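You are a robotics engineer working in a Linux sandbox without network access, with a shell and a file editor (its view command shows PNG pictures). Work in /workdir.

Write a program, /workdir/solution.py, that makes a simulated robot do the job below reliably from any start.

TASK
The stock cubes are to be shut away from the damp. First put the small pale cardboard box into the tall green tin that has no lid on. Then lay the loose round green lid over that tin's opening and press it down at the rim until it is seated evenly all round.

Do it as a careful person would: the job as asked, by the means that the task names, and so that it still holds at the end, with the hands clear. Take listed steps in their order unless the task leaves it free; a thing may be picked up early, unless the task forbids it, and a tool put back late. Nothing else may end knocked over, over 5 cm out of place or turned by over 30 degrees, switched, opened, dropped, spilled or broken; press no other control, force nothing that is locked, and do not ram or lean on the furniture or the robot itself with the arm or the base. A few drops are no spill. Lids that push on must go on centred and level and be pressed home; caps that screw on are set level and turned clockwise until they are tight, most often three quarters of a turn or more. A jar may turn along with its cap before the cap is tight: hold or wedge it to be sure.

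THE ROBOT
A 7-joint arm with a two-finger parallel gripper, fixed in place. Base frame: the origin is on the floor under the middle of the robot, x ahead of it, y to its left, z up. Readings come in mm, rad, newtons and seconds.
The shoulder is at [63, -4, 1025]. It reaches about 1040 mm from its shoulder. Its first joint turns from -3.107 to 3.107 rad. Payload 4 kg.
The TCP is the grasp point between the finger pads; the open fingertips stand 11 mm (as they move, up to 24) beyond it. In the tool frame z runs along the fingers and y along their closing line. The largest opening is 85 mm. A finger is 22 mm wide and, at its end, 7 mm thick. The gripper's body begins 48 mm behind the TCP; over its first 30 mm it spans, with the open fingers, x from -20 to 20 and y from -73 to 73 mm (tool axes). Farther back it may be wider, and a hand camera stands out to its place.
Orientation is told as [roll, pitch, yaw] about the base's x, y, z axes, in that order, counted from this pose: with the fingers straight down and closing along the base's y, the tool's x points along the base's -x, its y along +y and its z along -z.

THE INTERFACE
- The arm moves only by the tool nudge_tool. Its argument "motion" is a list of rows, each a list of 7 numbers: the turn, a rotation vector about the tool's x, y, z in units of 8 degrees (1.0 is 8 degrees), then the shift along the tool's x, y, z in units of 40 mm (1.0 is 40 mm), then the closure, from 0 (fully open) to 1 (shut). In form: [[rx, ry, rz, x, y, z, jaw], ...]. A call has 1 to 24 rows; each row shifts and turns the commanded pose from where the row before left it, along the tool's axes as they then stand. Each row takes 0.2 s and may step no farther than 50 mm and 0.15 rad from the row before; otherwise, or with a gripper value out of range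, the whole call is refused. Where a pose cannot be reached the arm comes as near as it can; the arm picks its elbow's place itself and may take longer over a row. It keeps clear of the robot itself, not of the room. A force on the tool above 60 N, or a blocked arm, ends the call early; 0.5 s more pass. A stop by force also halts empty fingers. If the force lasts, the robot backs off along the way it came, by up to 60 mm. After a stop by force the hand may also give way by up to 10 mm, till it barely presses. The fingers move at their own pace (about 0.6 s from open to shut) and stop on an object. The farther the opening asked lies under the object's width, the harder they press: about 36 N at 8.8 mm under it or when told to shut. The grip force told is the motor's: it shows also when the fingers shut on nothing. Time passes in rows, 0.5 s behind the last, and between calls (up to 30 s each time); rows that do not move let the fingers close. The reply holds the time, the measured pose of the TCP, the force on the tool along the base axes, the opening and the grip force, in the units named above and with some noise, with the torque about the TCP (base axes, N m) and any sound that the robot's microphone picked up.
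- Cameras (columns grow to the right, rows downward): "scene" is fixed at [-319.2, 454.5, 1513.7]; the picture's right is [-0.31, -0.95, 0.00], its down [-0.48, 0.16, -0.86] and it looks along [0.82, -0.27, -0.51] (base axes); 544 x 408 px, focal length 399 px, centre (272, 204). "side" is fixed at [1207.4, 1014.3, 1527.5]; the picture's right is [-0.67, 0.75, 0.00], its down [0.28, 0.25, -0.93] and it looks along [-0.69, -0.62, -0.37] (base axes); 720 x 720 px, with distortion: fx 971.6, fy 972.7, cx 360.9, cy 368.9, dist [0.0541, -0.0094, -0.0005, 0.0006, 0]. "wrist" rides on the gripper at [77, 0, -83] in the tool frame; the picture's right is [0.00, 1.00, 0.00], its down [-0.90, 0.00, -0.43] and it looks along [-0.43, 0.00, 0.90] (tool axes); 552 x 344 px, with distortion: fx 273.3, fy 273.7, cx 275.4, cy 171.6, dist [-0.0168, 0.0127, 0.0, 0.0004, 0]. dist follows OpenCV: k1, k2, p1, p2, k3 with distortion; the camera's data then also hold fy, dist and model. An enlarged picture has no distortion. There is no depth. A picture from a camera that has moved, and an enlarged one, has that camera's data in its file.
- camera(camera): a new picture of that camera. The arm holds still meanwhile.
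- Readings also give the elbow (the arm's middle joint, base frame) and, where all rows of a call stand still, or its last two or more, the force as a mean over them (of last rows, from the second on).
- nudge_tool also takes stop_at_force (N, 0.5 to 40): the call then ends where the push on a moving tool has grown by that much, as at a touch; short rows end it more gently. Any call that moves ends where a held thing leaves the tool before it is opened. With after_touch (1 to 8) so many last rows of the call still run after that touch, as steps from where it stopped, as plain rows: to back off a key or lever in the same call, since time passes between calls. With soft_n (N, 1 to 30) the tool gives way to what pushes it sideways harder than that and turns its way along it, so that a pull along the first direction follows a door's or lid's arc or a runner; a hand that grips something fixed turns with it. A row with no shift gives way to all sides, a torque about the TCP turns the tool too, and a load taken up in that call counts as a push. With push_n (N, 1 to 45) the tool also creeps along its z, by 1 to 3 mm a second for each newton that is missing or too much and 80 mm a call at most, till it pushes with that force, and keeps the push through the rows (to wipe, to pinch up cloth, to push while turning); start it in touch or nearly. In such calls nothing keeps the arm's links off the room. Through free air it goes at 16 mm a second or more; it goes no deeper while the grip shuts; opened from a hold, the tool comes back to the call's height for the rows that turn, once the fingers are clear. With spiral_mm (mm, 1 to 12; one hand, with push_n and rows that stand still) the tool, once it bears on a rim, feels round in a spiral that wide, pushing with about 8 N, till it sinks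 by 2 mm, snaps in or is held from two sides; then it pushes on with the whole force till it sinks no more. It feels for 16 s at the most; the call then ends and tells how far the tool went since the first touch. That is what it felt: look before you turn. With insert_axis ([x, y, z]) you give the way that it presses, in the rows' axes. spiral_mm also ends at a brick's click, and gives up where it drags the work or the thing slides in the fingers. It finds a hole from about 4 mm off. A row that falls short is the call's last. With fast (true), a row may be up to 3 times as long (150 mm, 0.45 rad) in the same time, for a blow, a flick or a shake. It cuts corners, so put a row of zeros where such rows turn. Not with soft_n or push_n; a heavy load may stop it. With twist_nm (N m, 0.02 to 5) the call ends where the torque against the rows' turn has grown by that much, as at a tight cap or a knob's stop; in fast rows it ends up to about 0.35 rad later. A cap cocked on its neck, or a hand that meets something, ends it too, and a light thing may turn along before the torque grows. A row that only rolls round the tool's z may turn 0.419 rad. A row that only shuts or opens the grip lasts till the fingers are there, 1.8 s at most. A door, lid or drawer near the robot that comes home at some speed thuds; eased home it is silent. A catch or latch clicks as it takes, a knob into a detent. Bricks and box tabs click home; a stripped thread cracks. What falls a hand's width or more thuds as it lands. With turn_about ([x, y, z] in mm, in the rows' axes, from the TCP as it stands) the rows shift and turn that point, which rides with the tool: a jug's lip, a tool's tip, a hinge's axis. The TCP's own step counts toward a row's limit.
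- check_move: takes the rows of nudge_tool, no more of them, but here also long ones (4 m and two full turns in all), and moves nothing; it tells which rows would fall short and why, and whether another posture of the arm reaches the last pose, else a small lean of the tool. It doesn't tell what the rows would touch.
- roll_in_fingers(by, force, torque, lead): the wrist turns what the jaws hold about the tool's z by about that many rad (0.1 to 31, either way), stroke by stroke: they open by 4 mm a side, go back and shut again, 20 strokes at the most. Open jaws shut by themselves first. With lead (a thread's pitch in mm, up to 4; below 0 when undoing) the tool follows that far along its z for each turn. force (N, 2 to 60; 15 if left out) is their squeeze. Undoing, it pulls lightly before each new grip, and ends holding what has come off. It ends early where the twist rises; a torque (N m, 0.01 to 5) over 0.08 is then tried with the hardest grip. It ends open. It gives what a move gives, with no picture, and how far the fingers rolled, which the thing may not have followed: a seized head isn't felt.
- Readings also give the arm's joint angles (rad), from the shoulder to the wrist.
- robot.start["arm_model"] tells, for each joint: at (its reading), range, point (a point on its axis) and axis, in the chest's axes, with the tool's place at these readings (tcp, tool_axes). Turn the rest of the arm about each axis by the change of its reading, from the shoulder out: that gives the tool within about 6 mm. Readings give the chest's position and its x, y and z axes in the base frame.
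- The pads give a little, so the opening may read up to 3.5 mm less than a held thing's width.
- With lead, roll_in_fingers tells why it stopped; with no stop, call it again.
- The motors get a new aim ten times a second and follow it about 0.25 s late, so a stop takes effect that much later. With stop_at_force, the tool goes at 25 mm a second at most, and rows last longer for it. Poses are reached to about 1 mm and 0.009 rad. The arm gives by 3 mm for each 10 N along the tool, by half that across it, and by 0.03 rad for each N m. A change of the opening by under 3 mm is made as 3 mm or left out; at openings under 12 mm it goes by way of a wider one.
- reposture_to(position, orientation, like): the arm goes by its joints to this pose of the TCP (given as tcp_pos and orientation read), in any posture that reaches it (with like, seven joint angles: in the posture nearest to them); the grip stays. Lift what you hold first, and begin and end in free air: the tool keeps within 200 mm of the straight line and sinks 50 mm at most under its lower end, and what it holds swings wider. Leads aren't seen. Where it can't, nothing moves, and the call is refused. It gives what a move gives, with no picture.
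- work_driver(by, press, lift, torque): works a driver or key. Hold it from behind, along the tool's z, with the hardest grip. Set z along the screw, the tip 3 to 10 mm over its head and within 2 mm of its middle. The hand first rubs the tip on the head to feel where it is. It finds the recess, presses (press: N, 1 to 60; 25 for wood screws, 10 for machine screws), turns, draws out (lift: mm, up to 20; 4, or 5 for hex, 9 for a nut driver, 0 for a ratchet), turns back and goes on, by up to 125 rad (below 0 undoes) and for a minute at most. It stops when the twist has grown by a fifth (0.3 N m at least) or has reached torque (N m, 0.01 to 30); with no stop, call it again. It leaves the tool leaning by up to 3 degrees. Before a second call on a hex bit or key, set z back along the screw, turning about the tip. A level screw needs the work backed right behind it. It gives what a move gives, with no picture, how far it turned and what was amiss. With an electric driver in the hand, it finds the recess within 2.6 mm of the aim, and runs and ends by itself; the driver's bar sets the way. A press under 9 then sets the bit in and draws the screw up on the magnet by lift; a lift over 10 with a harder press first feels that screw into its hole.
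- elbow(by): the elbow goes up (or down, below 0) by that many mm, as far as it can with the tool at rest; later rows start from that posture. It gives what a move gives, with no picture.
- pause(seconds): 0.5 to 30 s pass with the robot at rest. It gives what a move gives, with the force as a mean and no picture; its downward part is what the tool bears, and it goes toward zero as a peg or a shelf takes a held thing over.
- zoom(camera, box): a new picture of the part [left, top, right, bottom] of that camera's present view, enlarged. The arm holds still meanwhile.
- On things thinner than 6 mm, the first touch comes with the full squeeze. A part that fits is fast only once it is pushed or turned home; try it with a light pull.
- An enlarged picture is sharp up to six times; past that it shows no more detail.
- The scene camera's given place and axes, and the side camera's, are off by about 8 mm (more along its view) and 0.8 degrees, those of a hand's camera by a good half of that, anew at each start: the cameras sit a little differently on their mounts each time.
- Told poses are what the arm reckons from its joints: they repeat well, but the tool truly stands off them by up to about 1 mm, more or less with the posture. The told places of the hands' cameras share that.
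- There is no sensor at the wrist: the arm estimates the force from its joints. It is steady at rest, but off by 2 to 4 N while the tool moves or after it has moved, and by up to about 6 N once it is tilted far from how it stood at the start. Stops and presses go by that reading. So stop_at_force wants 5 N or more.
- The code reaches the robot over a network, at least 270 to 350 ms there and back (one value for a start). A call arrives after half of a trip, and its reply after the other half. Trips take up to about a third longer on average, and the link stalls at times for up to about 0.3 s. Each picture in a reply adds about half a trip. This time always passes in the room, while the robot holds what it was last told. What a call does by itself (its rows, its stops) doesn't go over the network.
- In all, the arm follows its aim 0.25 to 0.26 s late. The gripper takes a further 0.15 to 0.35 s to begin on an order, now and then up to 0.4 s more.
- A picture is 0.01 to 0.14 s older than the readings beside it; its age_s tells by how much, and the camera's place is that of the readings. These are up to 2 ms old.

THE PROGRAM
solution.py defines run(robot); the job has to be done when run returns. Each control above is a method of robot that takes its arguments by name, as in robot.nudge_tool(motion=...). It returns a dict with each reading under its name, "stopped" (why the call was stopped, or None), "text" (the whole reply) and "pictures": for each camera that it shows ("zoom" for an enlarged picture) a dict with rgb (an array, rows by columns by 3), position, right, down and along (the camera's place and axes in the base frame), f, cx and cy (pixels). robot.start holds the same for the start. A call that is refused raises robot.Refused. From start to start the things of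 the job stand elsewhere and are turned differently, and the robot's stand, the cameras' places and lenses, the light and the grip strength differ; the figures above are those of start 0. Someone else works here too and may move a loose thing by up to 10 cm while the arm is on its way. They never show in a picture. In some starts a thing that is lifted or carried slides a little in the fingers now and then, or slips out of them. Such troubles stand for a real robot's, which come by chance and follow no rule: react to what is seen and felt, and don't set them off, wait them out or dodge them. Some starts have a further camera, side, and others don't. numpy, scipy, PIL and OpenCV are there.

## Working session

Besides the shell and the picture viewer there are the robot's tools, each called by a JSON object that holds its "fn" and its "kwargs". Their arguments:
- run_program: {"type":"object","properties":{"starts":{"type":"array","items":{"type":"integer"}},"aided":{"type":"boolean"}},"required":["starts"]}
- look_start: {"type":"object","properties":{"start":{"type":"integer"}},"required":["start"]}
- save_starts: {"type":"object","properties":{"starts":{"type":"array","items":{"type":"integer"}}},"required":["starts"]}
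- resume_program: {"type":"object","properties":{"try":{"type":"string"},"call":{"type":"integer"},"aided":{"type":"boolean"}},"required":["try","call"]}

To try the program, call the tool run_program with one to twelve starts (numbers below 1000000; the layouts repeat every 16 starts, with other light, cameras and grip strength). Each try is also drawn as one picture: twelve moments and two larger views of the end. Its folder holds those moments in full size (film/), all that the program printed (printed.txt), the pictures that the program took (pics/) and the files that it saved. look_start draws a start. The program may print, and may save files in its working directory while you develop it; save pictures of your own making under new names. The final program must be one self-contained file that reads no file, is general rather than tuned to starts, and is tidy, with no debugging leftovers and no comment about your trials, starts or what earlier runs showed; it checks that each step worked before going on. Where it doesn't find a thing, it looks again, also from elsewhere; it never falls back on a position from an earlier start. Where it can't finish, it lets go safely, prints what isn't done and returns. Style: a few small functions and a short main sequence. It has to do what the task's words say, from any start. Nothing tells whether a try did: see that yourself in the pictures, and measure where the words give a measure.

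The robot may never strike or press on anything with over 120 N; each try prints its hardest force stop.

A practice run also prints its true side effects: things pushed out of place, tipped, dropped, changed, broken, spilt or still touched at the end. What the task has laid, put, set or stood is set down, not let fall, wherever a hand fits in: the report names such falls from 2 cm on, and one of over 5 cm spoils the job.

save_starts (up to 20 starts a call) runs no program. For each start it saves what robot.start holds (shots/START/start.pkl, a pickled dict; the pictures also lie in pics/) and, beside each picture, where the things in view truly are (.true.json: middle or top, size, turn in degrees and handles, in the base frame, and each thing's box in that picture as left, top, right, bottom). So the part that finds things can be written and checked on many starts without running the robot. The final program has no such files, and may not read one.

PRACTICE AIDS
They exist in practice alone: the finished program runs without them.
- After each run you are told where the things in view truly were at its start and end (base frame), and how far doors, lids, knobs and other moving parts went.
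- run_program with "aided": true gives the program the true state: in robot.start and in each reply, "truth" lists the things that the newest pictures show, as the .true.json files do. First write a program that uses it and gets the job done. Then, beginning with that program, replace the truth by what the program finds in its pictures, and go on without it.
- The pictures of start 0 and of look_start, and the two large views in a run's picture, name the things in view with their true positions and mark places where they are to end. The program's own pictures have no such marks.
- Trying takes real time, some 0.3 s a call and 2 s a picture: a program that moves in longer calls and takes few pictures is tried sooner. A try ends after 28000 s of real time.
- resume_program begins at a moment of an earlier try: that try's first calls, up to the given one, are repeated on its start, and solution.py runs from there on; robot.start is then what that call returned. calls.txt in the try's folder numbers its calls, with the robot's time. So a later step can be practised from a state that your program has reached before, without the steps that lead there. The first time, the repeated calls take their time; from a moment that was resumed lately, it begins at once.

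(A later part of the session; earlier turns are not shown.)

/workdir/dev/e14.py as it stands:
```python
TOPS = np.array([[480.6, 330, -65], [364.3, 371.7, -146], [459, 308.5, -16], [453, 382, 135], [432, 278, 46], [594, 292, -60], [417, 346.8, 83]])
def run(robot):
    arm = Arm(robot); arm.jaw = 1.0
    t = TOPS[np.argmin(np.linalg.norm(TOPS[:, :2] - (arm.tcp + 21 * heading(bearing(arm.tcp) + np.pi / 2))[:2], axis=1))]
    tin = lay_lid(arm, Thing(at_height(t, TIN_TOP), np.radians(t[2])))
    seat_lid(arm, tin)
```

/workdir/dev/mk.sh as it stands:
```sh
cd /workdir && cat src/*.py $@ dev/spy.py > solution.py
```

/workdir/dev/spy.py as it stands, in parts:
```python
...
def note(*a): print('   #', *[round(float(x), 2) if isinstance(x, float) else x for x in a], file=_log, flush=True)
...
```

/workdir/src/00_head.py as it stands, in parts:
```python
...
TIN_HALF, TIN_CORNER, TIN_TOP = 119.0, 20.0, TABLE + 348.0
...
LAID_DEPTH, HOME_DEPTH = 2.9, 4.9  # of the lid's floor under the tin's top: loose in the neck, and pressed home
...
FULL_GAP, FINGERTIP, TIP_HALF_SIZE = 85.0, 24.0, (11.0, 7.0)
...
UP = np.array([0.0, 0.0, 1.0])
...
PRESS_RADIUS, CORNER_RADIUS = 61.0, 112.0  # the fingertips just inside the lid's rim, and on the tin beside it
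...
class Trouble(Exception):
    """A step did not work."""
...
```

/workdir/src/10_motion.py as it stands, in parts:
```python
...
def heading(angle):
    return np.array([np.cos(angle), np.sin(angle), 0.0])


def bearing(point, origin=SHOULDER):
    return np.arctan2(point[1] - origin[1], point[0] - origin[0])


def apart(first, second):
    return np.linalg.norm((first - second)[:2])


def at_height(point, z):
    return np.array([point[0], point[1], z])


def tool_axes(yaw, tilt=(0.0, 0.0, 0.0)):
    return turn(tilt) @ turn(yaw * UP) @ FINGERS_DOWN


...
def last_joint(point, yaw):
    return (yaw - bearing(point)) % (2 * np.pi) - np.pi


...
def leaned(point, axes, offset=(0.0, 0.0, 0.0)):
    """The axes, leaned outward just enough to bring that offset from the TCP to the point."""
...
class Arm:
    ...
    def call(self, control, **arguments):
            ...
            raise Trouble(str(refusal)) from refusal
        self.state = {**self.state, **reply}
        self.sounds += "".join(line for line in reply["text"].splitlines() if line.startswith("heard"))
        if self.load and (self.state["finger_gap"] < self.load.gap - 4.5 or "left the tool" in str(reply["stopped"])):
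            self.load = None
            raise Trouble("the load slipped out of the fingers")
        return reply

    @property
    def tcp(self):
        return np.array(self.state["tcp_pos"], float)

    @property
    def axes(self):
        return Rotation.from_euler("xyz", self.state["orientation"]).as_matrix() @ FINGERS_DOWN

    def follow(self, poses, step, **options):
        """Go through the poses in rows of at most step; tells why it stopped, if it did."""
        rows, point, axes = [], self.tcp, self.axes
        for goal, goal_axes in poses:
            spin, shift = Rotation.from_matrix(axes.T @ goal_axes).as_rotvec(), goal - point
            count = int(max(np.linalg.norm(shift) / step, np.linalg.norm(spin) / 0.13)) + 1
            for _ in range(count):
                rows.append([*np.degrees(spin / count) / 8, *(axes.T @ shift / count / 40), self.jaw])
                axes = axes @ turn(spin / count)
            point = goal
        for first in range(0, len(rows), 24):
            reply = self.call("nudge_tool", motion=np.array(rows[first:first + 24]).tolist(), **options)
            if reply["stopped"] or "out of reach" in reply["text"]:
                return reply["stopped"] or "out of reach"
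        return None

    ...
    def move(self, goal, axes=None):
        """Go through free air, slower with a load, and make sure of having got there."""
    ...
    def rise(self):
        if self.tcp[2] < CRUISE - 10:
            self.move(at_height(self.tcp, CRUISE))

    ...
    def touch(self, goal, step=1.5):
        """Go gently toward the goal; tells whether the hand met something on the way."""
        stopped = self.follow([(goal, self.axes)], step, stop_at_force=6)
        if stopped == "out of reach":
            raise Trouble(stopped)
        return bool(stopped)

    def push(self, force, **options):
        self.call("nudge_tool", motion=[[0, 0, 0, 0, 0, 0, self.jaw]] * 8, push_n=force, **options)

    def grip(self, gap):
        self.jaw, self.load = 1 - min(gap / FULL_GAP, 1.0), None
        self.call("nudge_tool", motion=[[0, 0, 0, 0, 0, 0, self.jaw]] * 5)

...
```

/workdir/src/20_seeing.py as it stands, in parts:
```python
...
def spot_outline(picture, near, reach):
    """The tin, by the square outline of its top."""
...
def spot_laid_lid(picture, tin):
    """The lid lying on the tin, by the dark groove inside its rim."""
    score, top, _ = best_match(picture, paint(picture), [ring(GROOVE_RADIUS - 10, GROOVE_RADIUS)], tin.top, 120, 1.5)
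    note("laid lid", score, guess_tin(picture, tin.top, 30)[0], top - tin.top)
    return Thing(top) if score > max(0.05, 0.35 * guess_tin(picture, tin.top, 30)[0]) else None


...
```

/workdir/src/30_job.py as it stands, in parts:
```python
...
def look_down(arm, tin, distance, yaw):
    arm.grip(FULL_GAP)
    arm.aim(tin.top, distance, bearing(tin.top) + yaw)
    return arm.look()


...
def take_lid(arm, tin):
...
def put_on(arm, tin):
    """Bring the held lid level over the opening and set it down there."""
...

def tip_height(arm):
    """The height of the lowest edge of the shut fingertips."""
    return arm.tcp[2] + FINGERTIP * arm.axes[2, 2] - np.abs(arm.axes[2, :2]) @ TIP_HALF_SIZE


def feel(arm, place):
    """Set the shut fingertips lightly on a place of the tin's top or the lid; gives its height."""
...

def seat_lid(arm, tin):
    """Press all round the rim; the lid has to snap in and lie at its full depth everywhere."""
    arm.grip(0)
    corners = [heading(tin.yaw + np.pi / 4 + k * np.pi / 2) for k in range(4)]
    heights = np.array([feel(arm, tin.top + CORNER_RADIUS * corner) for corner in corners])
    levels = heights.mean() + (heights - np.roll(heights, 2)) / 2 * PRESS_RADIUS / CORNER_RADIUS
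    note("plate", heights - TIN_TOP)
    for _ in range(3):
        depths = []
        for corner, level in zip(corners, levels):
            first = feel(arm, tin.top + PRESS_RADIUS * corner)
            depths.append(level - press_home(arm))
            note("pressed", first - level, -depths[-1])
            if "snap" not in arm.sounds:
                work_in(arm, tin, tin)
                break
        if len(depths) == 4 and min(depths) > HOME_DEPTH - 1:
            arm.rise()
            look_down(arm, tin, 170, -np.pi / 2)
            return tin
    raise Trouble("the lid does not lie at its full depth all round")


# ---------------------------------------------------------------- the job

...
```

```bash
cd /workdir && f() { sed -E 's/J \[[^]]*\]//; s/nudge//; s/.motion.: //; s/seat_lid//; s/stopped in row ([0-9]+).*/stop \1/' $1 | cut -c1-190; }; f runs/041_start18/log.txt | sed -n '26,46p'; echo; f runs/042_start23/log.txt | grep -B11 -A3 snap;  echo; f runs/043_start16/log.txt | grep -B4 -A3 snap; echo; f runs/044_start27/log.txt | grep -B4 -A1 snap; echo; f runs/038_start18/log.txt | grep -B8 -A1 snap
```

```text
23 206.8 /feel/move  {1} [392.2, 382.9, 1105.2] [-0.004, -0.003, -0.712] F [-2.9, 1.7, 1.3] gap 0.0 20.5   
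24 210.7 /feel/touch  {17, 'stop_at_force': 6} [391.7, 382.6, 1088.2] [-0.004, -0.002, -0.712] F [-2.5, 1.5, 2.7] gap 0.0 15.0  stop 15
25 213.2 /press_home/push  {8, 'push_n': 20} [391.9, 382.6, 1086.8] [0.009, -0.005, -0.712] F [-3.7, 0.3, 19.4] gap 0.0 14.8   
26 215.7 /press_home/push  {8, 'push_n': 38} [391.8, 382.5, 1086.4] [0.021, -0.005, -0.716] F [-4.8, -2.3, 37.6] gap 0.0 15.2   
27 217.4 /press_home  {4} [392.6, 382.9, 1110.9] [-0.005, 0.003, -0.717] F [-2.0, -0.1, 0.3] gap 0.0 20.5   
   # force [-4.8, -2.3, 37.6]
   # pressed -3.14 -5.09
28 219.3 /work_in/grip  {5} [392.5, 382.8, 1110.9] [-0.005, 0.003, -0.717] F [-2.0, -0.1, 0.5] gap 0.0 20.2   
29 220.4 /work_in/feel/move  {1} [392.3, 382.6, 1114.1] [-0.005, 0.003, -0.717] F [-2.3, 0.0, 0.1] gap 0.0 20.4   
30 221.7 /work_in/feel/move  {2} [453.6, 382.2, 1114.6] [0.0, 0.002, -0.799] F [-1.2, -0.2, 0.7] gap 0.0 20.2   
31 222.8 /work_in/feel/move  {1} [452.5, 381.7, 1105.5] [0.0, 0.0, -0.799] F [-1.0, -0.3, -0.2] gap 0.0 20.2   
32 227.0 /work_in/feel/touch  {18, 'stop_at_force': 6} [452.0, 381.9, 1088.3] [0.0, 0.0, -0.799] F [0.0, 0.8, 0.8] gap 0.0 15.1  stop 17
   # middle -3.7
33 241.7 /work_in/push  {8, 'push_n': 20, 'spiral_mm': 5} [449.6, 388.4, 1088.4] [0.009, -0.002, -0.796] F [-2.9, 0.2, 2.2] gap 0.0 15.2  stop 8
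   # spiral -3.68
34 244.2 /work_in/press_home/push  {8, 'push_n': 20} [449.4, 388.3, 1088.0] [0.019, -0.001, -0.796] F [-5.9, -2.4, 19.6] gap 0.0 14.8   
35 246.6 /work_in/press_home/push  {8, 'push_n': 38} [449.1, 388.2, 1087.8] [0.036, -0.002, -0.796] F [-7.3, -4.3, 38.2] gap 0.0 15.1   
36 248.4 /work_in/press_home  {4} [450.1, 388.0, 1109.1] [0.009, 0.003, -0.796] F [-2.3, 1.2, -0.7] gap 0.0 20.0   
   # force [-7.3, -4.3, 38.2]
   # worked -4.46
37 249.5 /feel/move  {1} [449.5, 388.4, 1114.5] [0.007, 0.003, -0.796] F [-1.0, 0.0, 0.3] gap 0.0 20.2   

34 202.3 /work_in/feel/move  {1} [352.9, 312.5, 1116.6] [0.001, -0.003, -0.754] F [1.7, -0.3, -1.4] gap 0.0 35.4   
35 203.4 /work_in/feel/move elbow {'by': 100} [352.9, 312.5, 1116.6] [0.001, -0.003, -0.754] F [1.7, -0.4, -1.4] gap 0.0 34.5   ['out of reach, approached as far as the arm can: row 1']
36 204.7 /work_in/feel/move  {2} [364.5, 372.7, 1113.9] [-0.005, 0.0, -0.693] F [0.6, -1.9, 1.3] gap 0.0 35.3   
37 205.9 /work_in/feel/move elbow {'by': 100} [363.9, 371.8, 1113.7] [-0.002, 0.0, -0.693] F [1.0, -1.8, 1.7] gap 0.0 35.0   ['out of reach, approached as far as the arm can: row 1']
38 206.9 /work_in/feel/move  {1} [364.8, 371.6, 1106.1] [-0.003, 0.0, -0.684] F [1.3, 0.9, 2.5] gap 0.0 36.0   
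39 208.1 /work_in/feel/move elbow {'by': 100} [364.3, 371.7, 1106.2] [-0.002, 0.0, -0.684] F [1.4, 0.7, 2.8] gap 0.0 35.5   ['out of reach, approached as far as the arm can: row 1']
40 212.0 /work_in/feel/touch  {18, 'stop_at_force': 6} [364.3, 371.2, 1089.0] [-0.003, 0.0, -0.684] F [2.2, 0.6, 3.4] gap 0.0 33.3  stop 15
   # middle -3.02
41 229.5 /work_in/push  {8, 'push_n': 20, 'spiral_mm': 5} [362.5, 377.4, 1088.8] [0.0, 0.002, -0.675] F [-3.8, -2.7, 8.0] gap 0.0 33.9   
   # spiral -3.22
42 232.0 /work_in/press_home/push  {8, 'push_n': 20} [362.6, 377.3, 1088.3] [0.009, 0.001, -0.677] F [-4.3, -4.5, 19.7] gap 0.0 34.1   
43 234.4 /work_in/press_home/push  {8, 'push_n': 38} [362.1, 377.1, 1087.4] [0.017, 0.0, -0.677] F [-5.6, -7.3, 37.8] gap 0.0 34.0   ['heard: snap']
44 236.1 /work_in/press_home  {4} [365.0, 377.1, 1112.3] [0.0, -0.002, -0.677] F [2.6, 0.0, -0.4] gap 0.0 35.3   
   # force [-5.6, -7.3, 37.8]
   # worked -4.72

   # middle 0.59
33 223.9 /work_in/push  {8, 'push_n': 20, 'spiral_mm': 5} [480.8, 322.0, 1090.5] [0.01, 0.007, -0.899] F [1.9, 3.5, 8.9] gap 0.0 14.2   
   # spiral -1.65
34 226.4 /work_in/press_home/push  {8, 'push_n': 20} [480.1, 321.7, 1089.8] [0.019, 0.007, -0.899] F [1.3, 3.3, 20.0] gap 0.0 14.3   
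35 228.9 /work_in/press_home/push  {8, 'push_n': 38} [480.0, 321.9, 1088.7] [0.035, 0.005, -0.899] F [-1.6, 0.5, 38.8] gap 0.0 14.2   ['heard: snap']
36 230.6 /work_in/press_home  {4} [480.2, 318.5, 1109.2] [-0.002, 0.004, -0.902] F [1.0, -1.1, 1.0] gap 0.0 17.7   
   # force [-1.6, 0.5, 38.8]
   # worked -3.58

23 180.0 /feel/move  {1} [610.2, 345.9, 1107.5] [0.169, -0.003, -1.01] F [-1.2, 0.1, 0.0] gap 0.0 20.3   
24 183.9 /feel/touch  {19, 'stop_at_force': 6} [610.2, 344.1, 1091.1] [0.173, -0.003, -1.009] F [-0.4, 0.4, 1.9] gap 0.0 20.7  stop 15
25 186.4 /press_home/push  {8, 'push_n': 20} [613.4, 343.2, 1088.6] [0.187, -0.002, -1.012] F [-2.8, -3.3, 19.2] gap 0.0 19.9   
26 188.8 /press_home/push  {8, 'push_n': 38} [614.6, 342.7, 1088.1] [0.203, 0.002, -1.012] F [-7.1, -7.5, 36.4] gap 0.0 15.2   
27 190.5 /press_home  {4} [608.7, 342.5, 1101.5] [0.167, 0.0, -1.011] F [-0.5, 0.1, -0.3] gap 0.0 20.2   ['heard: snap']
   # force [-7.1, -7.5, 36.4]

25 210.2 /press/push  {8, 'push_n': 38} [392.0, 382.1, 1086.5] [0.028, -0.003, -0.715] F [-5.6, -5.1, 38.4] gap 0.0 15.1   
26 211.9 /press/back_off  {4} [391.8, 381.5, 1110.2] [0.004, -0.002, -0.717] F [-1.3, -0.6, 1.7] gap 0.0 20.1   
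   # pressed -3.41 -5.07 [-5.6, -5.1, 38.4] False
27 213.3 /press/bear_on/move  {3} [453.5, 321.1, 1112.6] [-0.003, 0.005, -0.883] F [-1.3, -0.3, -0.8] gap 0.0 20.6   
28 214.4 /press/bear_on/move  {1} [453.3, 321.2, 1103.4] [-0.003, 0.002, -0.883] F [-1.7, -0.9, -0.3] gap 0.0 20.1   
29 216.9 /press/bear_on/push  {8, 'push_n': 8} [452.9, 321.4, 1088.1] [0.003, 0.004, -0.882] F [-1.3, -1.1, 7.4] gap 0.0 15.7   
30 219.4 /press/push  {8, 'push_n': 20} [453.1, 321.4, 1086.8] [0.01, 0.003, -0.883] F [-2.5, -3.1, 19.8] gap 0.0 15.2   
31 221.9 /press/push  {8, 'push_n': 38} [452.7, 321.3, 1085.9] [0.025, -0.004, -0.883] F [-4.8, -3.8, 37.7] gap 0.0 15.0   
32 223.6 /press/back_off  {4} [452.7, 321.1, 1109.0] [-0.002, 0.0, -0.883] F [-3.5, -0.4, 0.5] gap 0.0 20.1   ['heard: snap']
   # pressed -3.11 -5.46 [-4.8, -3.8, 37.7] True
```

```bash
cd /workdir && python - <<'EOF'
s=open('src/30_job.py').read()
a=s.index('def tip_height(arm'); b=s.index('# ---------------------------------------------------------------- the job')
s=s[:a]+'''def feel(arm, middle, radius, direction):
    """Set the shut fingertips lightly on a circle on the tin's top, lying along it; gives the height there."""
    place = middle + radius * heading(direction)
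    yaw = min(direction + np.pi / 2, direction - np.pi / 2, key=lambda yaw: abs(last_joint(place, yaw)))
    axes = leaned(place + 22 * UP, tool_axes(yaw), (0.0, 0.0, FINGERTIP))
    tcp = place - FINGERTIP * axes[:, 2]
    arm.move(at_height(arm.tcp, max(arm.tcp[2], tcp[2] + 22)))
    arm.move(tcp + 22 * UP, axes)
    arm.move(tcp + 14 * UP, axes)
    if not arm.touch(tcp - 12 * UP):
        raise Trouble("the fingertips did not find the tin's top where it was seen")
    return arm.tip_height


def lay_lid(arm, tin):
    for _ in range(5):
        picture = look_down(arm, tin, 170, -np.pi / 2)
        outline = spot_outline(picture, tin.top, 110)
        tin = outline if apart(outline.top, tin.top) > 5 else tin
        lid = spot_laid_lid(picture, tin)
        if lid is None:
            take_lid(arm, tin)
            tin = put_on(arm, tin)
        elif apart(lid.top, tin.top) > 6:
            arm.grip(0)
            feel(arm, lid.top, 0, bearing(lid.top))
            arm.drag((tin.top - lid.top) * (1 - 2 / apart(lid.top, tin.top)))
            arm.back_off()
        else:
            return tin
    raise Trouble("the lid would not come to lie over the opening")


def press_rim(arm, tin, direction, level):
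    """Press firmly just inside the rim, where the tin's top is at that level; gives the depth reached."""
    first = feel(arm, tin.top, PRESS_RADIUS, direction)
    if first > level - LAID_DEPTH + 1:  # it rides on the neck here
        arm.drag(-4 * heading(direction))
        note("dragged", arm.tip_height - level)
    arm.push(20)
    arm.push(38)
    depth = level - arm.tip_height
    note("force", arm.state["force"])
    arm.back_off()
    note("pressed", first - level, -depth)
    return depth


def seat_lid(arm, tin):
    """Press all round the rim; the lid has to snap in and lie at its full depth everywhere."""
    arm.grip(0)
    corners = tin.yaw + np.pi / 4 + np.arange(4) * np.pi / 2
    heights = np.array([feel(arm, tin.top, CORNER_RADIUS, corner) for corner in corners])
    levels = heights.mean() + (heights - np.roll(heights, 2)) / 2 * PRESS_RADIUS / CORNER_RADIUS
    note("plate", heights - TIN_TOP)
    for _ in range(3):
        depths = [press_rim(arm, tin, corner, level) for corner, level in zip(corners, levels)]
        if "snap" in arm.sounds and (min(depths) > HOME_DEPTH - 0.5 or _):
            arm.rise()
            look_down(arm, tin, 170, -np.pi / 2)
            return tin
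    raise Trouble("the lid does not lie at its full depth all round")


'''+s[b:]
open('src/30_job.py','w').write(s)
m=open('src/10_motion.py').read()
m=m.replace('''    def push(self, force, **options):
        self.call("nudge_tool", motion=[[0, 0, 0, 0, 0, 0, self.jaw]] * 8, push_n=force, **options)
''','''    def push(self, force):
        self.call("nudge_tool", motion=[[0, 0, 0, 0, 0, 0, self.jaw]] * 8, push_n=force)

    def drag(self, shift):
        """Slide along with a light push, taking with the fingertips what lies under them."""
        self.push(8)
        self.follow([(self.tcp + shift, self.axes)], 2, push_n=8)

    def back_off(self):
        self.call("nudge_tool", motion=[[0, 0, 0, 0, 0, -0.3, self.jaw]] * 4)
''')
m=m.replace('''    def follow(self''','''    @property
    def tip_height(self):
        """The height of the lowest edge of the shut fingertips."""
        return self.tcp[2] + FINGERTIP * self.axes[2, 2] - np.abs(self.axes[2, :2]) @ TIP_HALF_SIZE

    def follow(self''')
open('src/10_motion.py','w').write(m)
EOF
sh dev/mk.sh dev/e14.py
```

```text
(no output)
```

{"fn": "resume_program", "kwargs": {"try": "runs/032_start18", "call": 87, "aided": true}}

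```text
start 18: the program ran to its end; ended at 289 s after 52 calls; force stops 0; side effects: none; picture: runs/045_start18/film.png
truly, at the start (base frame, mm): stock cube box middle [576.0, 213.0, 756.0], turned -34.0 degrees; stained cracker tin middle [453.0, 382.0, 894.0], turned 135.0 degrees
truly, at the end (base frame, mm): stained cracker tin middle [453.0, 382.0, 894.0], turned 135.0 degrees; stained tin lid middle [453.0, 382.0, 1066.0], turned 112.0 degrees
```

{"fn": "resume_program", "kwargs": {"try": "runs/032_start23", "call": 76, "aided": true}}

```text
start 23: the program ran to its end; ended at 345 s after 88 calls; force stops 0; side effects: none; picture: runs/046_start23/film.png
truly, at the start (base frame, mm): stock cube box middle [683.0, 219.0, 756.0], turned -29.0 degrees; stained cracker tin middle [364.0, 371.0, 894.0], turned -146.0 degrees
truly, at the end (base frame, mm): stained cracker tin middle [364.0, 371.0, 894.0], turned -146.0 degrees; stained tin lid middle [364.0, 371.0, 1066.0], turned 133.0 degrees
```

{"fn": "resume_program", "kwargs": {"try": "runs/032_start16", "call": 72, "aided": true}}

```text
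start 16: the program ran to its end; ended at 268 s after 54 calls; force stops 0; side effects: none; picture: runs/047_start16/film.png
truly, at the start (base frame, mm): stock cube box middle [550.0, 127.0, 756.0], turned -119.0 degrees; stained cracker tin middle [482.0, 329.0, 895.0], turned -65.0 degrees
truly, at the end (base frame, mm): stained cracker tin middle [483.0, 329.0, 895.0], turned -65.0 degrees; stained tin lid middle [481.0, 328.0, 1068.0], turned 117.0 degrees
```

{"fn": "resume_program", "kwargs": {"try": "runs/032_start26", "call": 77, "aided": true}}

```text
start 26: the program ran to its end; ended at 328 s after 83 calls; force stops 0; side effects: none; picture: runs/048_start26/film.png
truly, at the start (base frame, mm): stock cube box middle [710.0, 215.0, 758.0], turned -75.0 degrees; stained cracker tin middle [432.0, 276.0, 894.0], turned 46.0 degrees
truly, at the end (base frame, mm): stock cube box middle [425.0, 280.0, 760.0], turned -26.0 degrees; stained cracker tin middle [433.0, 277.0, 894.0], turned 46.0 degrees; stained tin lid middle [433.0, 277.0, 1068.0], turned 101.0 degrees
truly, parts that move: dial turns from 0 (shut) to 355 (open) degrees: 0 at the start, 0 to 0 on the way, 0 at the end
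```

```bash
cd /workdir && for n in 045 046 047 048; do python dev/rep.py $n; done
```

```text
18: on 0.13/0.16(-2,0) T[452 382 1068] plate -0.6 -0.8 -1.1 -1.0 F7 -2.8>-5.0 F5 {snap@34} -2.8>-5.4 F4 -4.6>-5.4 F3 -4.6>-5.4 END [453 382 1066] 0
23: on 0.16/0.26(0,0) T[362 372 1070] plate -0.2 -0.1 -0.0 -0.1 F3 -2.9>-3.7 F3 -3.4>-4.8 | dragged -2.51 F1 -1.5>-3.1 | dragged -0.25 F2 {snap@55} 0.1>-5.5 F6 -4.6>-5.2 F3 -4.8>-5.5 F4 -4.8>-5.4 F4 -4.9>-5.6 END [364 371 1066] 0
16: on 0.14/0.18(0,3) T[480 331 1071] plate 2.0 0.8 0.6 1.4 | dragged -0.63 F2 {snap@29} 0.1>-5.4 F5 -5.0>-6.0 F4 -4.9>-5.5 F3 -4.3>-6.1 END [481 328 1068] 1
26: on 0.12/0.17(0,0) T[432 277 1068] plate -0.4 -0.4 -0.4 -0.5 {snap@25} F1 -2.8>-3.6 | dragged -3.09 F10 -1.2>-3.5 F2 -2.9>-3.6 F4 -2.7>-3.4 F3 -2.7>-3.7 F5 -3.0>-3.5 F5 -2.7>-3.3 F5 -2.5>-3.3 END [433 277 1068] 0
```

```bash
cd /workdir && f() { sed -E 's/J \[[^]]*\]//; s/nudge//; s/.motion.: //; s/seat_lid//; s/stopped in row ([0-9]+).*/stop \1/' $1 | cut -c1-190; }; f runs/048_start26/log.txt | grep -B3 -A18 snap; echo;  f runs/047_start16/log.txt | grep -B6 -A1 snap; f runs/046_start23/log.txt | grep -B6 -A1 snap;f runs/045_start18/log.txt | grep -B4 -A1 snap
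```

```text
25 200.8 /press_rim/drag/push  {8, 'push_n': 8} [498.1, 383.5, 1093.7] [-0.004, -0.001, 2.774] F [-0.6, -1.1, 6.5] gap 0.0 13.7   
26 202.1 /press_rim/drag  {2, 'push_n': 8} [497.3, 381.2, 1093.0] [-0.007, -0.003, 2.775] F [0.6, 2.4, 7.6] gap 0.0 14.1   
   # dragged -0.63
27 204.6 /press_rim/push  {8, 'push_n': 20} [497.1, 380.0, 1088.7] [-0.01, 0.002, 2.773] F [-0.2, -1.7, 14.5] gap 0.0 14.1   
28 207.1 /press_rim/push  {8, 'push_n': 38} [496.8, 379.7, 1088.4] [-0.028, 0.009, 2.773] F [-2.1, -2.0, 37.7] gap 0.0 14.2   
   # force [-2.1, -2.0, 37.7]
29 209.0 /press_rim/back_off  {4} [496.5, 379.6, 1109.2] [-0.001, -0.002, 2.773] F [1.3, -0.5, 1.0] gap 0.0 19.8   ['heard: snap']
   # pressed 0.07 -5.43
51 259.4 /press_rim/drag/push  {8, 'push_n': 8} [304.2, 383.6, 1091.7] [0.0, 0.002, -1.765] F [0.6, 0.2, 8.6] gap 0.0 33.8   
52 260.9 /press_rim/drag  {3, 'push_n': 8} [306.0, 383.6, 1091.7] [-0.004, 0.001, -1.763] F [-2.9, 1.0, 10.1] gap 0.0 33.6   
   # dragged -0.25
53 263.4 /press_rim/push  {8, 'push_n': 20} [306.2, 383.6, 1091.4] [0.0, 0.007, -1.764] F [-3.0, -1.3, 19.9] gap 0.0 33.7   
54 265.8 /press_rim/push  {8, 'push_n': 38} [307.2, 383.7, 1086.6] [0.007, 0.016, -1.765] F [-0.3, -2.7, 37.0] gap 0.0 33.8   
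   # force [-0.3, -2.7, 37.0]
55 267.5 /press_rim/back_off  {4} [308.0, 383.3, 1113.1] [-0.003, 0.004, -1.764] F [1.3, -0.6, 0.1] gap 0.0 35.7   ['heard: snap']
   # pressed 0.07 -5.53
31 236.9 /press_rim/feel/touch  {18, 'stop_at_force': 6} [453.5, 321.1, 1088.4] [0.005, 0.003, -3.135] F [-1.7, 0.6, 1.6] gap 0.0 15.5  stop 17
32 239.5 /press_rim/push  {8, 'push_n': 20} [453.3, 321.1, 1086.5] [-0.005, 0.011, -3.135] F [-3.0, -0.9, 21.1] gap 0.0 15.2   
33 242.0 /press_rim/push  {8, 'push_n': 38} [453.3, 320.7, 1086.0] [-0.012, 0.018, -3.135] F [-5.1, -2.8, 37.8] gap 0.0 15.7   
   # force [-5.1, -2.8, 37.8]
34 243.7 /press_rim/back_off  {4} [453.1, 320.0, 1109.1] [0.002, 0.003, -3.134] F [-1.0, -0.4, -2.2] gap 0.0 19.6   ['heard: snap']
   # pressed -2.83 -5.43
```

```bash
cd /workdir && f() { sed -E 's/J \[[^]]*\]//; s/nudge//; s/.motion.: //; s/seat_lid//; s/stopped in row ([0-9]+)[^[]*/stop \1/' $1 | cut -c1-190; }; f runs/048_start26/log.txt | grep -B3 -A18 snap; for r in runs/04[1-8]* runs/032*; do f $r/log.txt | grep -c "touch.*snap"; done | tr '\n' ' '
```

```text
22 186.7 /press_rim/feel/move  {1} [539.7, 272.1, 1113.4] [-0.003, 0.0, -1.587] F [1.9, 1.2, 0.0] gap 0.0 19.9   
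23 190.6 /press_rim/feel/move  {15} [429.1, 335.5, 1114.1] [0.0, -0.001, 3.119] F [-0.4, -0.2, -2.0] gap 0.0 20.4   
24 191.6 /press_rim/feel/move  {1} [428.7, 335.0, 1105.9] [0.002, 0.004, 3.126] F [1.4, 1.0, 0.6] gap 0.0 20.2   
25 195.9 /press_rim/feel/touch  {18, 'stop_at_force': 6} [429.2, 335.3, 1088.8] [0.002, 0.002, 3.126] F [1.8, 0.4, 1.3] gap 0.0 15.2  stop 18['heard: snap']
26 198.4 /press_rim/push  {8, 'push_n': 20} [429.0, 335.1, 1088.5] [-0.009, 0.01, 3.126] F [-0.2, -0.1, 20.0] gap 0.0 14.8   
27 200.8 /press_rim/push  {8, 'push_n': 38} [429.0, 334.9, 1088.3] [-0.019, 0.014, 3.126] F [-1.5, -1.1, 37.4] gap 0.0 14.5   
   # force [-1.5, -1.1, 37.4]
28 202.6 /press_rim/back_off  {4} [429.3, 334.6, 1111.0] [0.0, 0.002, 3.126] F [1.4, -0.4, -2.9] gap 0.0 20.4   
   # pressed -2.81 -3.56
29 203.7 /press_rim/feel/move  {1} [428.7, 334.6, 1114.1] [0.0, 0.002, 3.126] F [-0.3, -0.2, -0.9] gap 0.0 20.2   
30 207.5 /press_rim/feel/move  {15} [367.8, 275.3, 1114.6] [0.003, -0.004, -1.59] F [1.5, -0.7, -0.3] gap 0.0 19.8   
31 208.6 /press_rim/feel/move  {1} [366.6, 275.6, 1105.9] [-0.001, 0.002, -1.588] F [0.8, 0.0, -1.1] gap 0.0 20.0   
32 212.3 /press_rim/feel/touch  {18, 'stop_at_force': 6} [366.8, 275.6, 1090.4] [-0.003, 0.002, -1.588] F [-0.1, 0.2, 0.3] gap 0.0 20.5  stop 14
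33 214.7 /press_rim/drag/push  {8, 'push_n': 8} [367.4, 275.6, 1088.7] [0.002, 0.005, -1.59] F [2.4, -1.6, 7.5] gap 0.0 14.9   
34 215.9 /press_rim/drag  {2, 'push_n': 8} [367.6, 275.6, 1088.6] [-0.005, 0.004, -1.586] F [-5.3, -2.0, 10.7] gap 0.0 15.5   
   # dragged -3.09
35 218.4 /press_rim/push  {8, 'push_n': 20} [367.6, 275.6, 1088.5] [-0.002, 0.007, -1.587] F [-6.4, -3.0, 19.6] gap 0.0 15.6   
36 220.8 /press_rim/push  {8, 'push_n': 38} [367.6, 275.5, 1088.3] [0.005, 0.013, -1.586] F [-8.9, -5.5, 38.7] gap 0.0 15.1   
   # force [-8.9, -5.5, 38.7]
37 222.5 /press_rim/back_off  {4} [370.9, 274.9, 1115.2] [0.0, 0.007, -1.588] F [-0.3, -0.5, -0.5] gap 0.0 20.3   
   # pressed -1.25 -3.48
38 223.5 /press_rim/feel/move  {1} [370.9, 274.8, 1114.7] [-0.002, 0.005, -1.588] F [-0.4, -0.5, -0.1] gap 0.0 20.3   
0 0 0 0 0 0 0 1 0 0 0 0 0 0 0 0 
```

```bash
cd /workdir && python - <<'EOF'
s=open('src/30_job.py').read()
a=s.index('def feel(arm'); b=s.index('def lay_lid')
s=s[:a]+'''def poise(arm, middle, radius, direction):
    """Hold the shut fingertips over a place on a circle, lying along it; gives the TCP that puts them there."""
    place = middle + radius * heading(direction)
    yaw = min(direction + np.pi / 2, direction - np.pi / 2, key=lambda yaw: abs(last_joint(place, yaw)))
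    axes = leaned(place + 22 * UP, tool_axes(yaw), (0.0, 0.0, FINGERTIP))
    tcp = place - FINGERTIP * axes[:, 2]
    arm.move(at_height(arm.tcp, max(arm.tcp[2], tcp[2] + 22)))
    arm.move(tcp + 22 * UP, axes)
    arm.move(tcp + 14 * UP, axes)
    return tcp


def feel(arm, middle, radius, direction):
    """Rest the shut fingertips lightly on a place of the tin's top; gives the height there."""
    if not arm.touch(poise(arm, middle, radius, direction) - 12 * UP):
        raise Trouble("the fingertips did not find the tin's top where it was seen")
    t = arm.tip_height
    arm.push(6)
    note("felt", t - arm.tip_height) if abs(t - arm.tip_height) > 0.6 else None
    return arm.tip_height


'''+s[b:]
s=s.replace('''    first = feel(arm, tin.top, PRESS_RADIUS, direction)
    if first > level - LAID_DEPTH + 1:  # it rides on the neck here
''','''    tcp = poise(arm, at_height(tin.top, level), PRESS_RADIUS, direction)
    arm.follow([(tcp - (LAID_DEPTH + 3) * UP, arm.axes)], 2)
    first = arm.tip_height
    if arm.tip_height > level - LAID_DEPTH + 1:  # it rides on the neck here
''')
open('src/30_job.py','w').write(s)
m=open('src/10_motion.py').read()
m=m.replace('''        self.push(8)
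        self.follow(''','''        self.follow(''')
m=m.replace('''* 8, push_n=force)''','''* 8, push_n=force, insert_axis=(-self.axes[2]).tolist())''')
open('src/10_motion.py','w').write(m)
EOF
sh dev/mk.sh dev/e14.py
```

```text
(no output)
```

{"fn": "resume_program", "kwargs": {"try": "runs/032_start27", "call": 71, "aided": true}}

```text
start 27: the program ran to its end; ended at 275 s after 65 calls; force stops 0; side effects: none; picture: runs/049_start27/film.png
truly, at the start (base frame, mm): stock cube box middle [716.0, 1.0, 756.0], turned -83.0 degrees; stained cracker tin middle [595.0, 293.0, 895.0], turned -60.0 degrees
truly, at the end (base frame, mm): stained cracker tin middle [595.0, 293.0, 895.0], turned -60.0 degrees; stained tin lid middle [592.0, 291.0, 1068.0], turned 104.0 degrees
truly, parts that move: dial turns from 0 (shut) to 355 (open) degrees: 0 at the start, 0 to 0 on the way, 0 at the end
```

{"fn": "resume_program", "kwargs": {"try": "runs/032_start26", "call": 77, "aided": true}}

```text
start 26: the program ran to its end; ended at 362 s after 103 calls; force stops 0; side effects: none; picture: runs/050_start26/film.png
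truly, at the start (base frame, mm): stock cube box middle [710.0, 215.0, 758.0], turned -75.0 degrees; stained cracker tin middle [432.0, 276.0, 894.0], turned 46.0 degrees
truly, at the end (base frame, mm): stained cracker tin middle [432.0, 277.0, 894.0], turned 46.0 degrees; stained tin lid middle [433.0, 277.0, 1068.0], turned 101.0 degrees
```

```bash
cd /workdir && for n in 049 050; do python dev/rep.py $n; done; f() { sed -E 's/J \[[^]]*\]//; s/nudge//; s/.motion.: //; s/seat_lid//; s/stopped in row ([0-9]+)[^[]*/stop \1/; s/.insert_axis[^]]*]//' $1 | cut -c1-190; }; f runs/049_start27/log.txt | grep -B6 -A1 snap
```

```text
27: on 0.11/0.14(-2,3) T[593 292 1070] plate 0.9 0.2 0.1 0.0 F2 {snap@40} -3.1>-5.6 F2 -4.7>-5.4 F0 -4.4>-5.2 F3 -5.1>-6.2 END [592 291 1068] 1
26: on 0.13/0.18(-4,-4) T[432 277 1068] on 0.12/0.17(-4,-3) T[432 277 1068] plate -0.3 -0.3 -0.4 -0.6 F4 {snap@50} -3.2>-5.4 F4 -2.8>-3.5 F3 -3.1>-3.7 F5 -2.6>-3.2 F2 -3.0>-3.8 F6 -2.8>-3.5 F5 -3.1>-3.6 F4 -2.9>-3.5 END [433 277 1068] 0
35 210.2 /press_rim/poise/move  {15} [610.6, 346.1, 1113.7] [-0.126, 0.119, 2.871] F [-0.2, 0.4, -1.2] gap 0.0 19.9   
36 211.2 /press_rim/poise/move  {1} [609.8, 344.7, 1106.1] [-0.126, 0.119, 2.871] F [-1.0, 0.9, -0.4] gap 0.0 20.4   
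37 214.1 /press_rim  {10} [610.2, 344.6, 1091.3] [-0.131, 0.121, 2.871] F [0.2, 0.8, 6.0] gap 0.0 19.9   
38 216.6 /press_rim/push  {8, 'push_n': 20, } [610.3, 344.2, 1089.7] [-0.142, 0.124, 2.869] F [-1.2, 0.4, 19.7] gap 0.0 15.4   
39 219.1 /press_rim/push  {8, 'push_n': 38, } [609.6, 344.0, 1089.0] [-0.157, 0.133, 2.868] F [-2.8, -0.7, 38.3] gap 0.0 15.2   
   # force [-2.8, -0.7, 38.3]
40 220.8 /press_rim/back_off  {4} [603.6, 339.9, 1101.9] [-0.124, 0.115, 2.871] F [0.6, 0.2, -1.0] gap 0.0 20.1   ['heard: snap']
   # pressed -3.09 -5.57
```

```bash
cd /workdir && ls && wc -l src/*.py && cat src/00_head.py src/10_motion.py
```

```text
dev
m.png
m2.png
m3.png
pics
runs
shots
solution.py
src
src_old
start0
   51 src/00_head.py
  211 src/10_motion.py
  219 src/20_seeing.py
  297 src/30_job.py
  778 total
"""Put the stock cube box into the open tin, lay the lid on and press it home.

Lengths are in mm, angles in rad, places in the base frame.
"""
from collections import namedtuple
from contextlib import suppress
from itertools import product

import cv2
import numpy as np
from scipy import ndimage, optimize
from scipy.spatial.transform import Rotation

# The things.
TABLE = 720.0
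TIN_HALF, TIN_CORNER, TIN_TOP = 119.0, 20.0, TABLE + 348.0
HOLE_RADIUS, NECK_DEPTH = 81.2, 10.0
LID_RADIUS, LID_HEIGHT, RIM_RADIUS, GROOVE_RADIUS = 86.0, 7.5, 82.0, 73.0
LAID_DEPTH, HOME_DEPTH = 2.9, 4.9  # of the lid's floor under the tin's top: loose in the neck, and pressed home
BOX_SIZES = ((88.0, 24.0, 72.0), (88.0, 72.0, 24.0))  # on edge and flat

# The robot.
SHOULDER = np.array([60.0, 0.0, 1025.0])
UPPER_ARM, FOREARM, HAND_LENGTH, LINK_RADIUS = 420.0, 314.0, 309.5, 55.0
FULL_GAP, FINGERTIP, TIP_HALF_SIZE = 85.0, 24.0, (11.0, 7.0)
MOUNT_SPREAD = np.array([4.0, 4.0, 4.0, 0.008, 0.008, 0.008])  # likely shift and turn of the hand camera
HAND_BALLS = np.array([[0, -50, -58, 25], [0, 50, -58, 25], [-32, 0, -103, 26], [75, -25, -108, 28],
                       [75, 25, -108, 28], [55, -22, -155, 28], [55, 22, -155, 28], [0, 0, -110, 42],
                       [0, 0, -170, 45], [0, 0, -240, 48]], float)  # x, y, z, radius in the tool frame
UP = np.array([0.0, 0.0, 1.0])
FINGERS_DOWN = np.diag([-1.0, 1.0, -1.0])

# The work.
CRUISE = TIN_TOP + 100.0
PINCH_DEPTH = 20.0  # of the lid's top beyond the TCP
PRESS_RADIUS, CORNER_RADIUS = 61.0, 112.0  # the fingertips just inside the lid's rim, and on the tin beside it
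SEARCH_PLACES = ((290, 1.4), (290, 2.1), (290, 0.7), (520, 1.4), (290, -1.4), (290, -0.7), (290, -2.1),
                 (250, 0.0), (520, -1.4), (520, 2.0), (520, -2.0))  # distance and direction from the tin

Thing = namedtuple("Thing", "top yaw size", defaults=(0.0, None))  # top: the middle of its top face
Grasp = namedtuple("Grasp", "point axes rating")
Load = namedtuple("Load", "point axes gap")  # where it was taken, and the opening on it


class Trouble(Exception):
    """A step did not work."""


class OutOfReach(Trouble):
    """The arm has no good posture for a pose."""


# ---------------------------------------------------------------- moving

def turn(vector):
    return Rotation.from_rotvec(vector).as_matrix()


def heading(angle):
    return np.array([np.cos(angle), np.sin(angle), 0.0])


def bearing(point, origin=SHOULDER):
    return np.arctan2(point[1] - origin[1], point[0] - origin[0])


def apart(first, second):
    return np.linalg.norm((first - second)[:2])


def at_height(point, z):
    return np.array([point[0], point[1], z])


def tool_axes(yaw, tilt=(0.0, 0.0, 0.0)):
    return turn(tilt) @ turn(yaw * UP) @ FINGERS_DOWN


def tilt_of(downward):
    """The turn that takes straight down to this direction."""
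    return np.cross(downward, UP) / np.sinc(np.arccos(np.clip(-downward[2], -1, 1)) / np.pi)


def yaw_of(axes):
    level = turn(-tilt_of(axes[:, 2])) @ axes
    return np.arctan2(-level[1, 0], -level[0, 0])


def last_joint(point, yaw):
    return (yaw - bearing(point)) % (2 * np.pi) - np.pi


def elbow_for(wrist):
    """Where the raised elbow is with the wrist there; None if the arm is too stretched or folded."""
    span = np.linalg.norm(wrist - SHOULDER)
    if not 300 < span < 718:
        return None
    slope = (np.arcsin((wrist - SHOULDER)[2] / span)
             + np.arccos((span ** 2 + UPPER_ARM ** 2 - FOREARM ** 2) / (2 * span * UPPER_ARM)))
    return SHOULDER + UPPER_ARM * (np.cos(slope) * heading(bearing(wrist)) + np.sin(slope) * UP)


def leaned(point, axes, offset=(0.0, 0.0, 0.0)):
    """The axes, leaned outward just enough to bring that offset from the TCP to the point."""
    for lean in np.arange(0.0, 1.0, 0.01):
        result = turn(lean * heading(bearing(point) - np.pi / 2)) @ axes
        wrist = point - result @ offset - HAND_LENGTH * result[:, 2]
        elbow = elbow_for(wrist)
        if elbow is not None and (wrist - elbow) @ result[:, 2] > FOREARM * np.cos(1.93):
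            return result
    raise OutOfReach("a place is out of reach")


def clearance(point, axes, tin):
    """The least room between the tin and the hand or arm, on the way down to that pose."""
    balls = []
    for z in np.linspace(point[2], CRUISE, 4):
        tcp = at_height(point, z)
        hand = leaned(tcp, axes)
        wrist = tcp - HAND_LENGTH * hand[:, 2]
        elbow = elbow_for(wrist)
        balls += [[*(tcp + hand @ ball[:3]), ball[3]] for ball in HAND_BALLS]
        balls += [[*p, LINK_RADIUS] for end in (SHOULDER, wrist) for p in np.linspace(elbow, end, 8)]
    balls = np.array(balls)
    local = (balls[:, :3] - tin.top) @ turn(tin.yaw * UP)
    beside = np.linalg.norm(np.maximum(np.abs(local[:, :2]) - TIN_HALF + TIN_CORNER, 0), axis=1) - TIN_CORNER
    return np.min(np.hypot(np.maximum(beside, 0), np.maximum(local[:, 2], 0)) - balls[:, 3])


class Arm:
    """The robot with its newest readings, the sounds heard so far and its camera's mounting error."""

    def __init__(self, robot):
        self.robot, self.state, self.jaw, self.sounds = robot, robot.start, 0.0, ""
        self.mount = np.zeros(6)
        self.load = None

    def call(self, control, **arguments):
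        try:
            reply = getattr(self.robot, control)(**arguments)
        except self.robot.Refused as refusal:
            raise Trouble(str(refusal)) from refusal
        self.state = {**self.state, **reply}
        self.sounds += "".join(line for line in reply["text"].splitlines() if line.startswith("heard"))
        if self.load and (self.state["finger_gap"] < self.load.gap - 4.5 or "left the tool" in str(reply["stopped"])):
            self.load = None
            raise Trouble("the load slipped out of the fingers")
        return reply

    @property
    def tcp(self):
        return np.array(self.state["tcp_pos"], float)

    @property
    def axes(self):
        return Rotation.from_euler("xyz", self.state["orientation"]).as_matrix() @ FINGERS_DOWN

    @property
    def tip_height(self):
        """The height of the lowest edge of the shut fingertips."""
        return self.tcp[2] + FINGERTIP * self.axes[2, 2] - np.abs(self.axes[2, :2]) @ TIP_HALF_SIZE

    def follow(self, poses, step, **options):
        """Go through the poses in rows of at most step; tells why it stopped, if it did."""
        rows, point, axes = [], self.tcp, self.axes
        for goal, goal_axes in poses:
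            spin, shift = Rotation.from_matrix(axes.T @ goal_axes).as_rotvec(), goal - point
            count = int(max(np.linalg.norm(shift) / step, np.linalg.norm(spin) / 0.13)) + 1
            for _ in range(count):
                rows.append([*np.degrees(spin / count) / 8, *(axes.T @ shift / count / 40), self.jaw])
                axes = axes @ turn(spin / count)
            point = goal
        for first in range(0, len(rows), 24):
            reply = self.call("nudge_tool", motion=np.array(rows[first:first + 24]).tolist(), **options)
            if reply["stopped"] or "out of reach" in reply["text"]:
                return reply["stopped"] or "out of reach"
        return None

    def way_to(self, goal, axes, step):
        """Poses along the straight line, turning the way that the last joint allows."""
        yaw, tilt, end_tilt = yaw_of(self.axes), tilt_of(self.axes[:, 2]), tilt_of(axes[:, 2])
        wound = bearing(self.tcp) + self.state["joint angles"][6] - np.pi
        yaw += 2 * np.pi * np.round((wound - yaw) / (2 * np.pi))
        end_yaw = bearing(goal) + last_joint(goal, yaw_of(axes)) - np.pi
        angle = np.hypot(end_yaw - yaw, np.linalg.norm(end_tilt - tilt))
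        count = int(max(np.linalg.norm(goal - self.tcp) / step, angle / 0.11)) + 1
        for share in np.arange(1, count + 1) / count:
            point = self.tcp + share * (goal - self.tcp)
            yield point, leaned(point, tool_axes(yaw + share * (end_yaw - yaw), tilt + share * (end_tilt - tilt)))

    def move(self, goal, axes=None):
        """Go through free air, slower with a load, and make sure of having got there."""
        axes, step = self.axes if axes is None else axes, 25.0 if self.load else 40.0
        for _ in range(3):
            stopped = self.follow(list(self.way_to(goal, axes, step)), step)
            if stopped and stopped != "out of reach":
                raise Trouble(stopped)
            if abs(self.state["joint angles"][2]) > 0.4:
                self.call("elbow", by=100)
            if np.linalg.norm(self.tcp - goal) < 4:
                return
        raise Trouble("the arm did not get where it was sent")

    def rise(self):
        if self.tcp[2] < CRUISE - 10:
            self.move(at_height(self.tcp, CRUISE))

    def travel(self, goal, axes):
        """Rise, cross above everything on the table and come down."""
        self.rise()
        self.move(at_height(goal, max(goal[2], CRUISE)), axes)
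        if goal[2] < CRUISE:
            self.move(goal, axes)

    def unwind(self, goal, yaw):
        """Go by the joints, high over the table, into the upright posture that the moves rely on."""
        angles = Rotation.from_matrix(leaned(goal, tool_axes(yaw)) @ FINGERS_DOWN).as_euler("xyz")
        self.call("reposture_to", position=goal.tolist(), orientation=angles.tolist(),
                  like=[float(bearing(goal)), 0.3, 0.0, 0.9, 0.0, 1.9, float(last_joint(goal, yaw))])

    def touch(self, goal, step=1.5):
        """Go gently toward the goal; tells whether the hand met something on the way."""
        stopped = self.follow([(goal, self.axes)], step, stop_at_force=6)
        if stopped == "out of reach":
            raise Trouble(stopped)
        return bool(stopped)

    def push(self, force):
        self.call("nudge_tool", motion=[[0, 0, 0, 0, 0, 0, self.jaw]] * 8, push_n=force, insert_axis=(-self.axes[2]).tolist())

    def drag(self, shift):
        """Slide along with a light push, taking with the fingertips what lies under them."""
        self.follow([(self.tcp + shift, self.axes)], 2, push_n=8)

    def back_off(self):
        self.call("nudge_tool", motion=[[0, 0, 0, 0, 0, -0.3, self.jaw]] * 4)

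    def grip(self, gap):
        self.jaw, self.load = 1 - min(gap / FULL_GAP, 1.0), None
        self.call("nudge_tool", motion=[[0, 0, 0, 0, 0, 0, self.jaw]] * 5)

    def take(self, gap, least, most):
        """Close to that gap on a thing whose thickness is within those bounds."""
        self.grip(gap)
        if not least < self.state["finger_gap"] < most:
            raise Trouble("the fingers did not close on the thing")
        self.load = Load(self.tcp, self.axes, self.state["finger_gap"])

    def release(self):
        self.grip(self.state["finger_gap"] + 12)

    def aim(self, target, distance, yaw):
        """Hold the hand that far off the target, with the target in its camera's free view."""
        yaw = bearing(target) + np.clip(last_joint(target, yaw), -2.7, 2.7) - np.pi
        offset = np.array([45.0 - 0.22 * distance, 0.0, distance])
        axes = leaned(target, tool_axes(yaw), offset)
        self.travel(target - axes @ offset, axes)

    def look(self, camera="wrist"):
        picture = self.call("camera", camera=camera)["pictures"][camera]
        return remounted(picture, self.mount) if camera == "wrist" else picture
```

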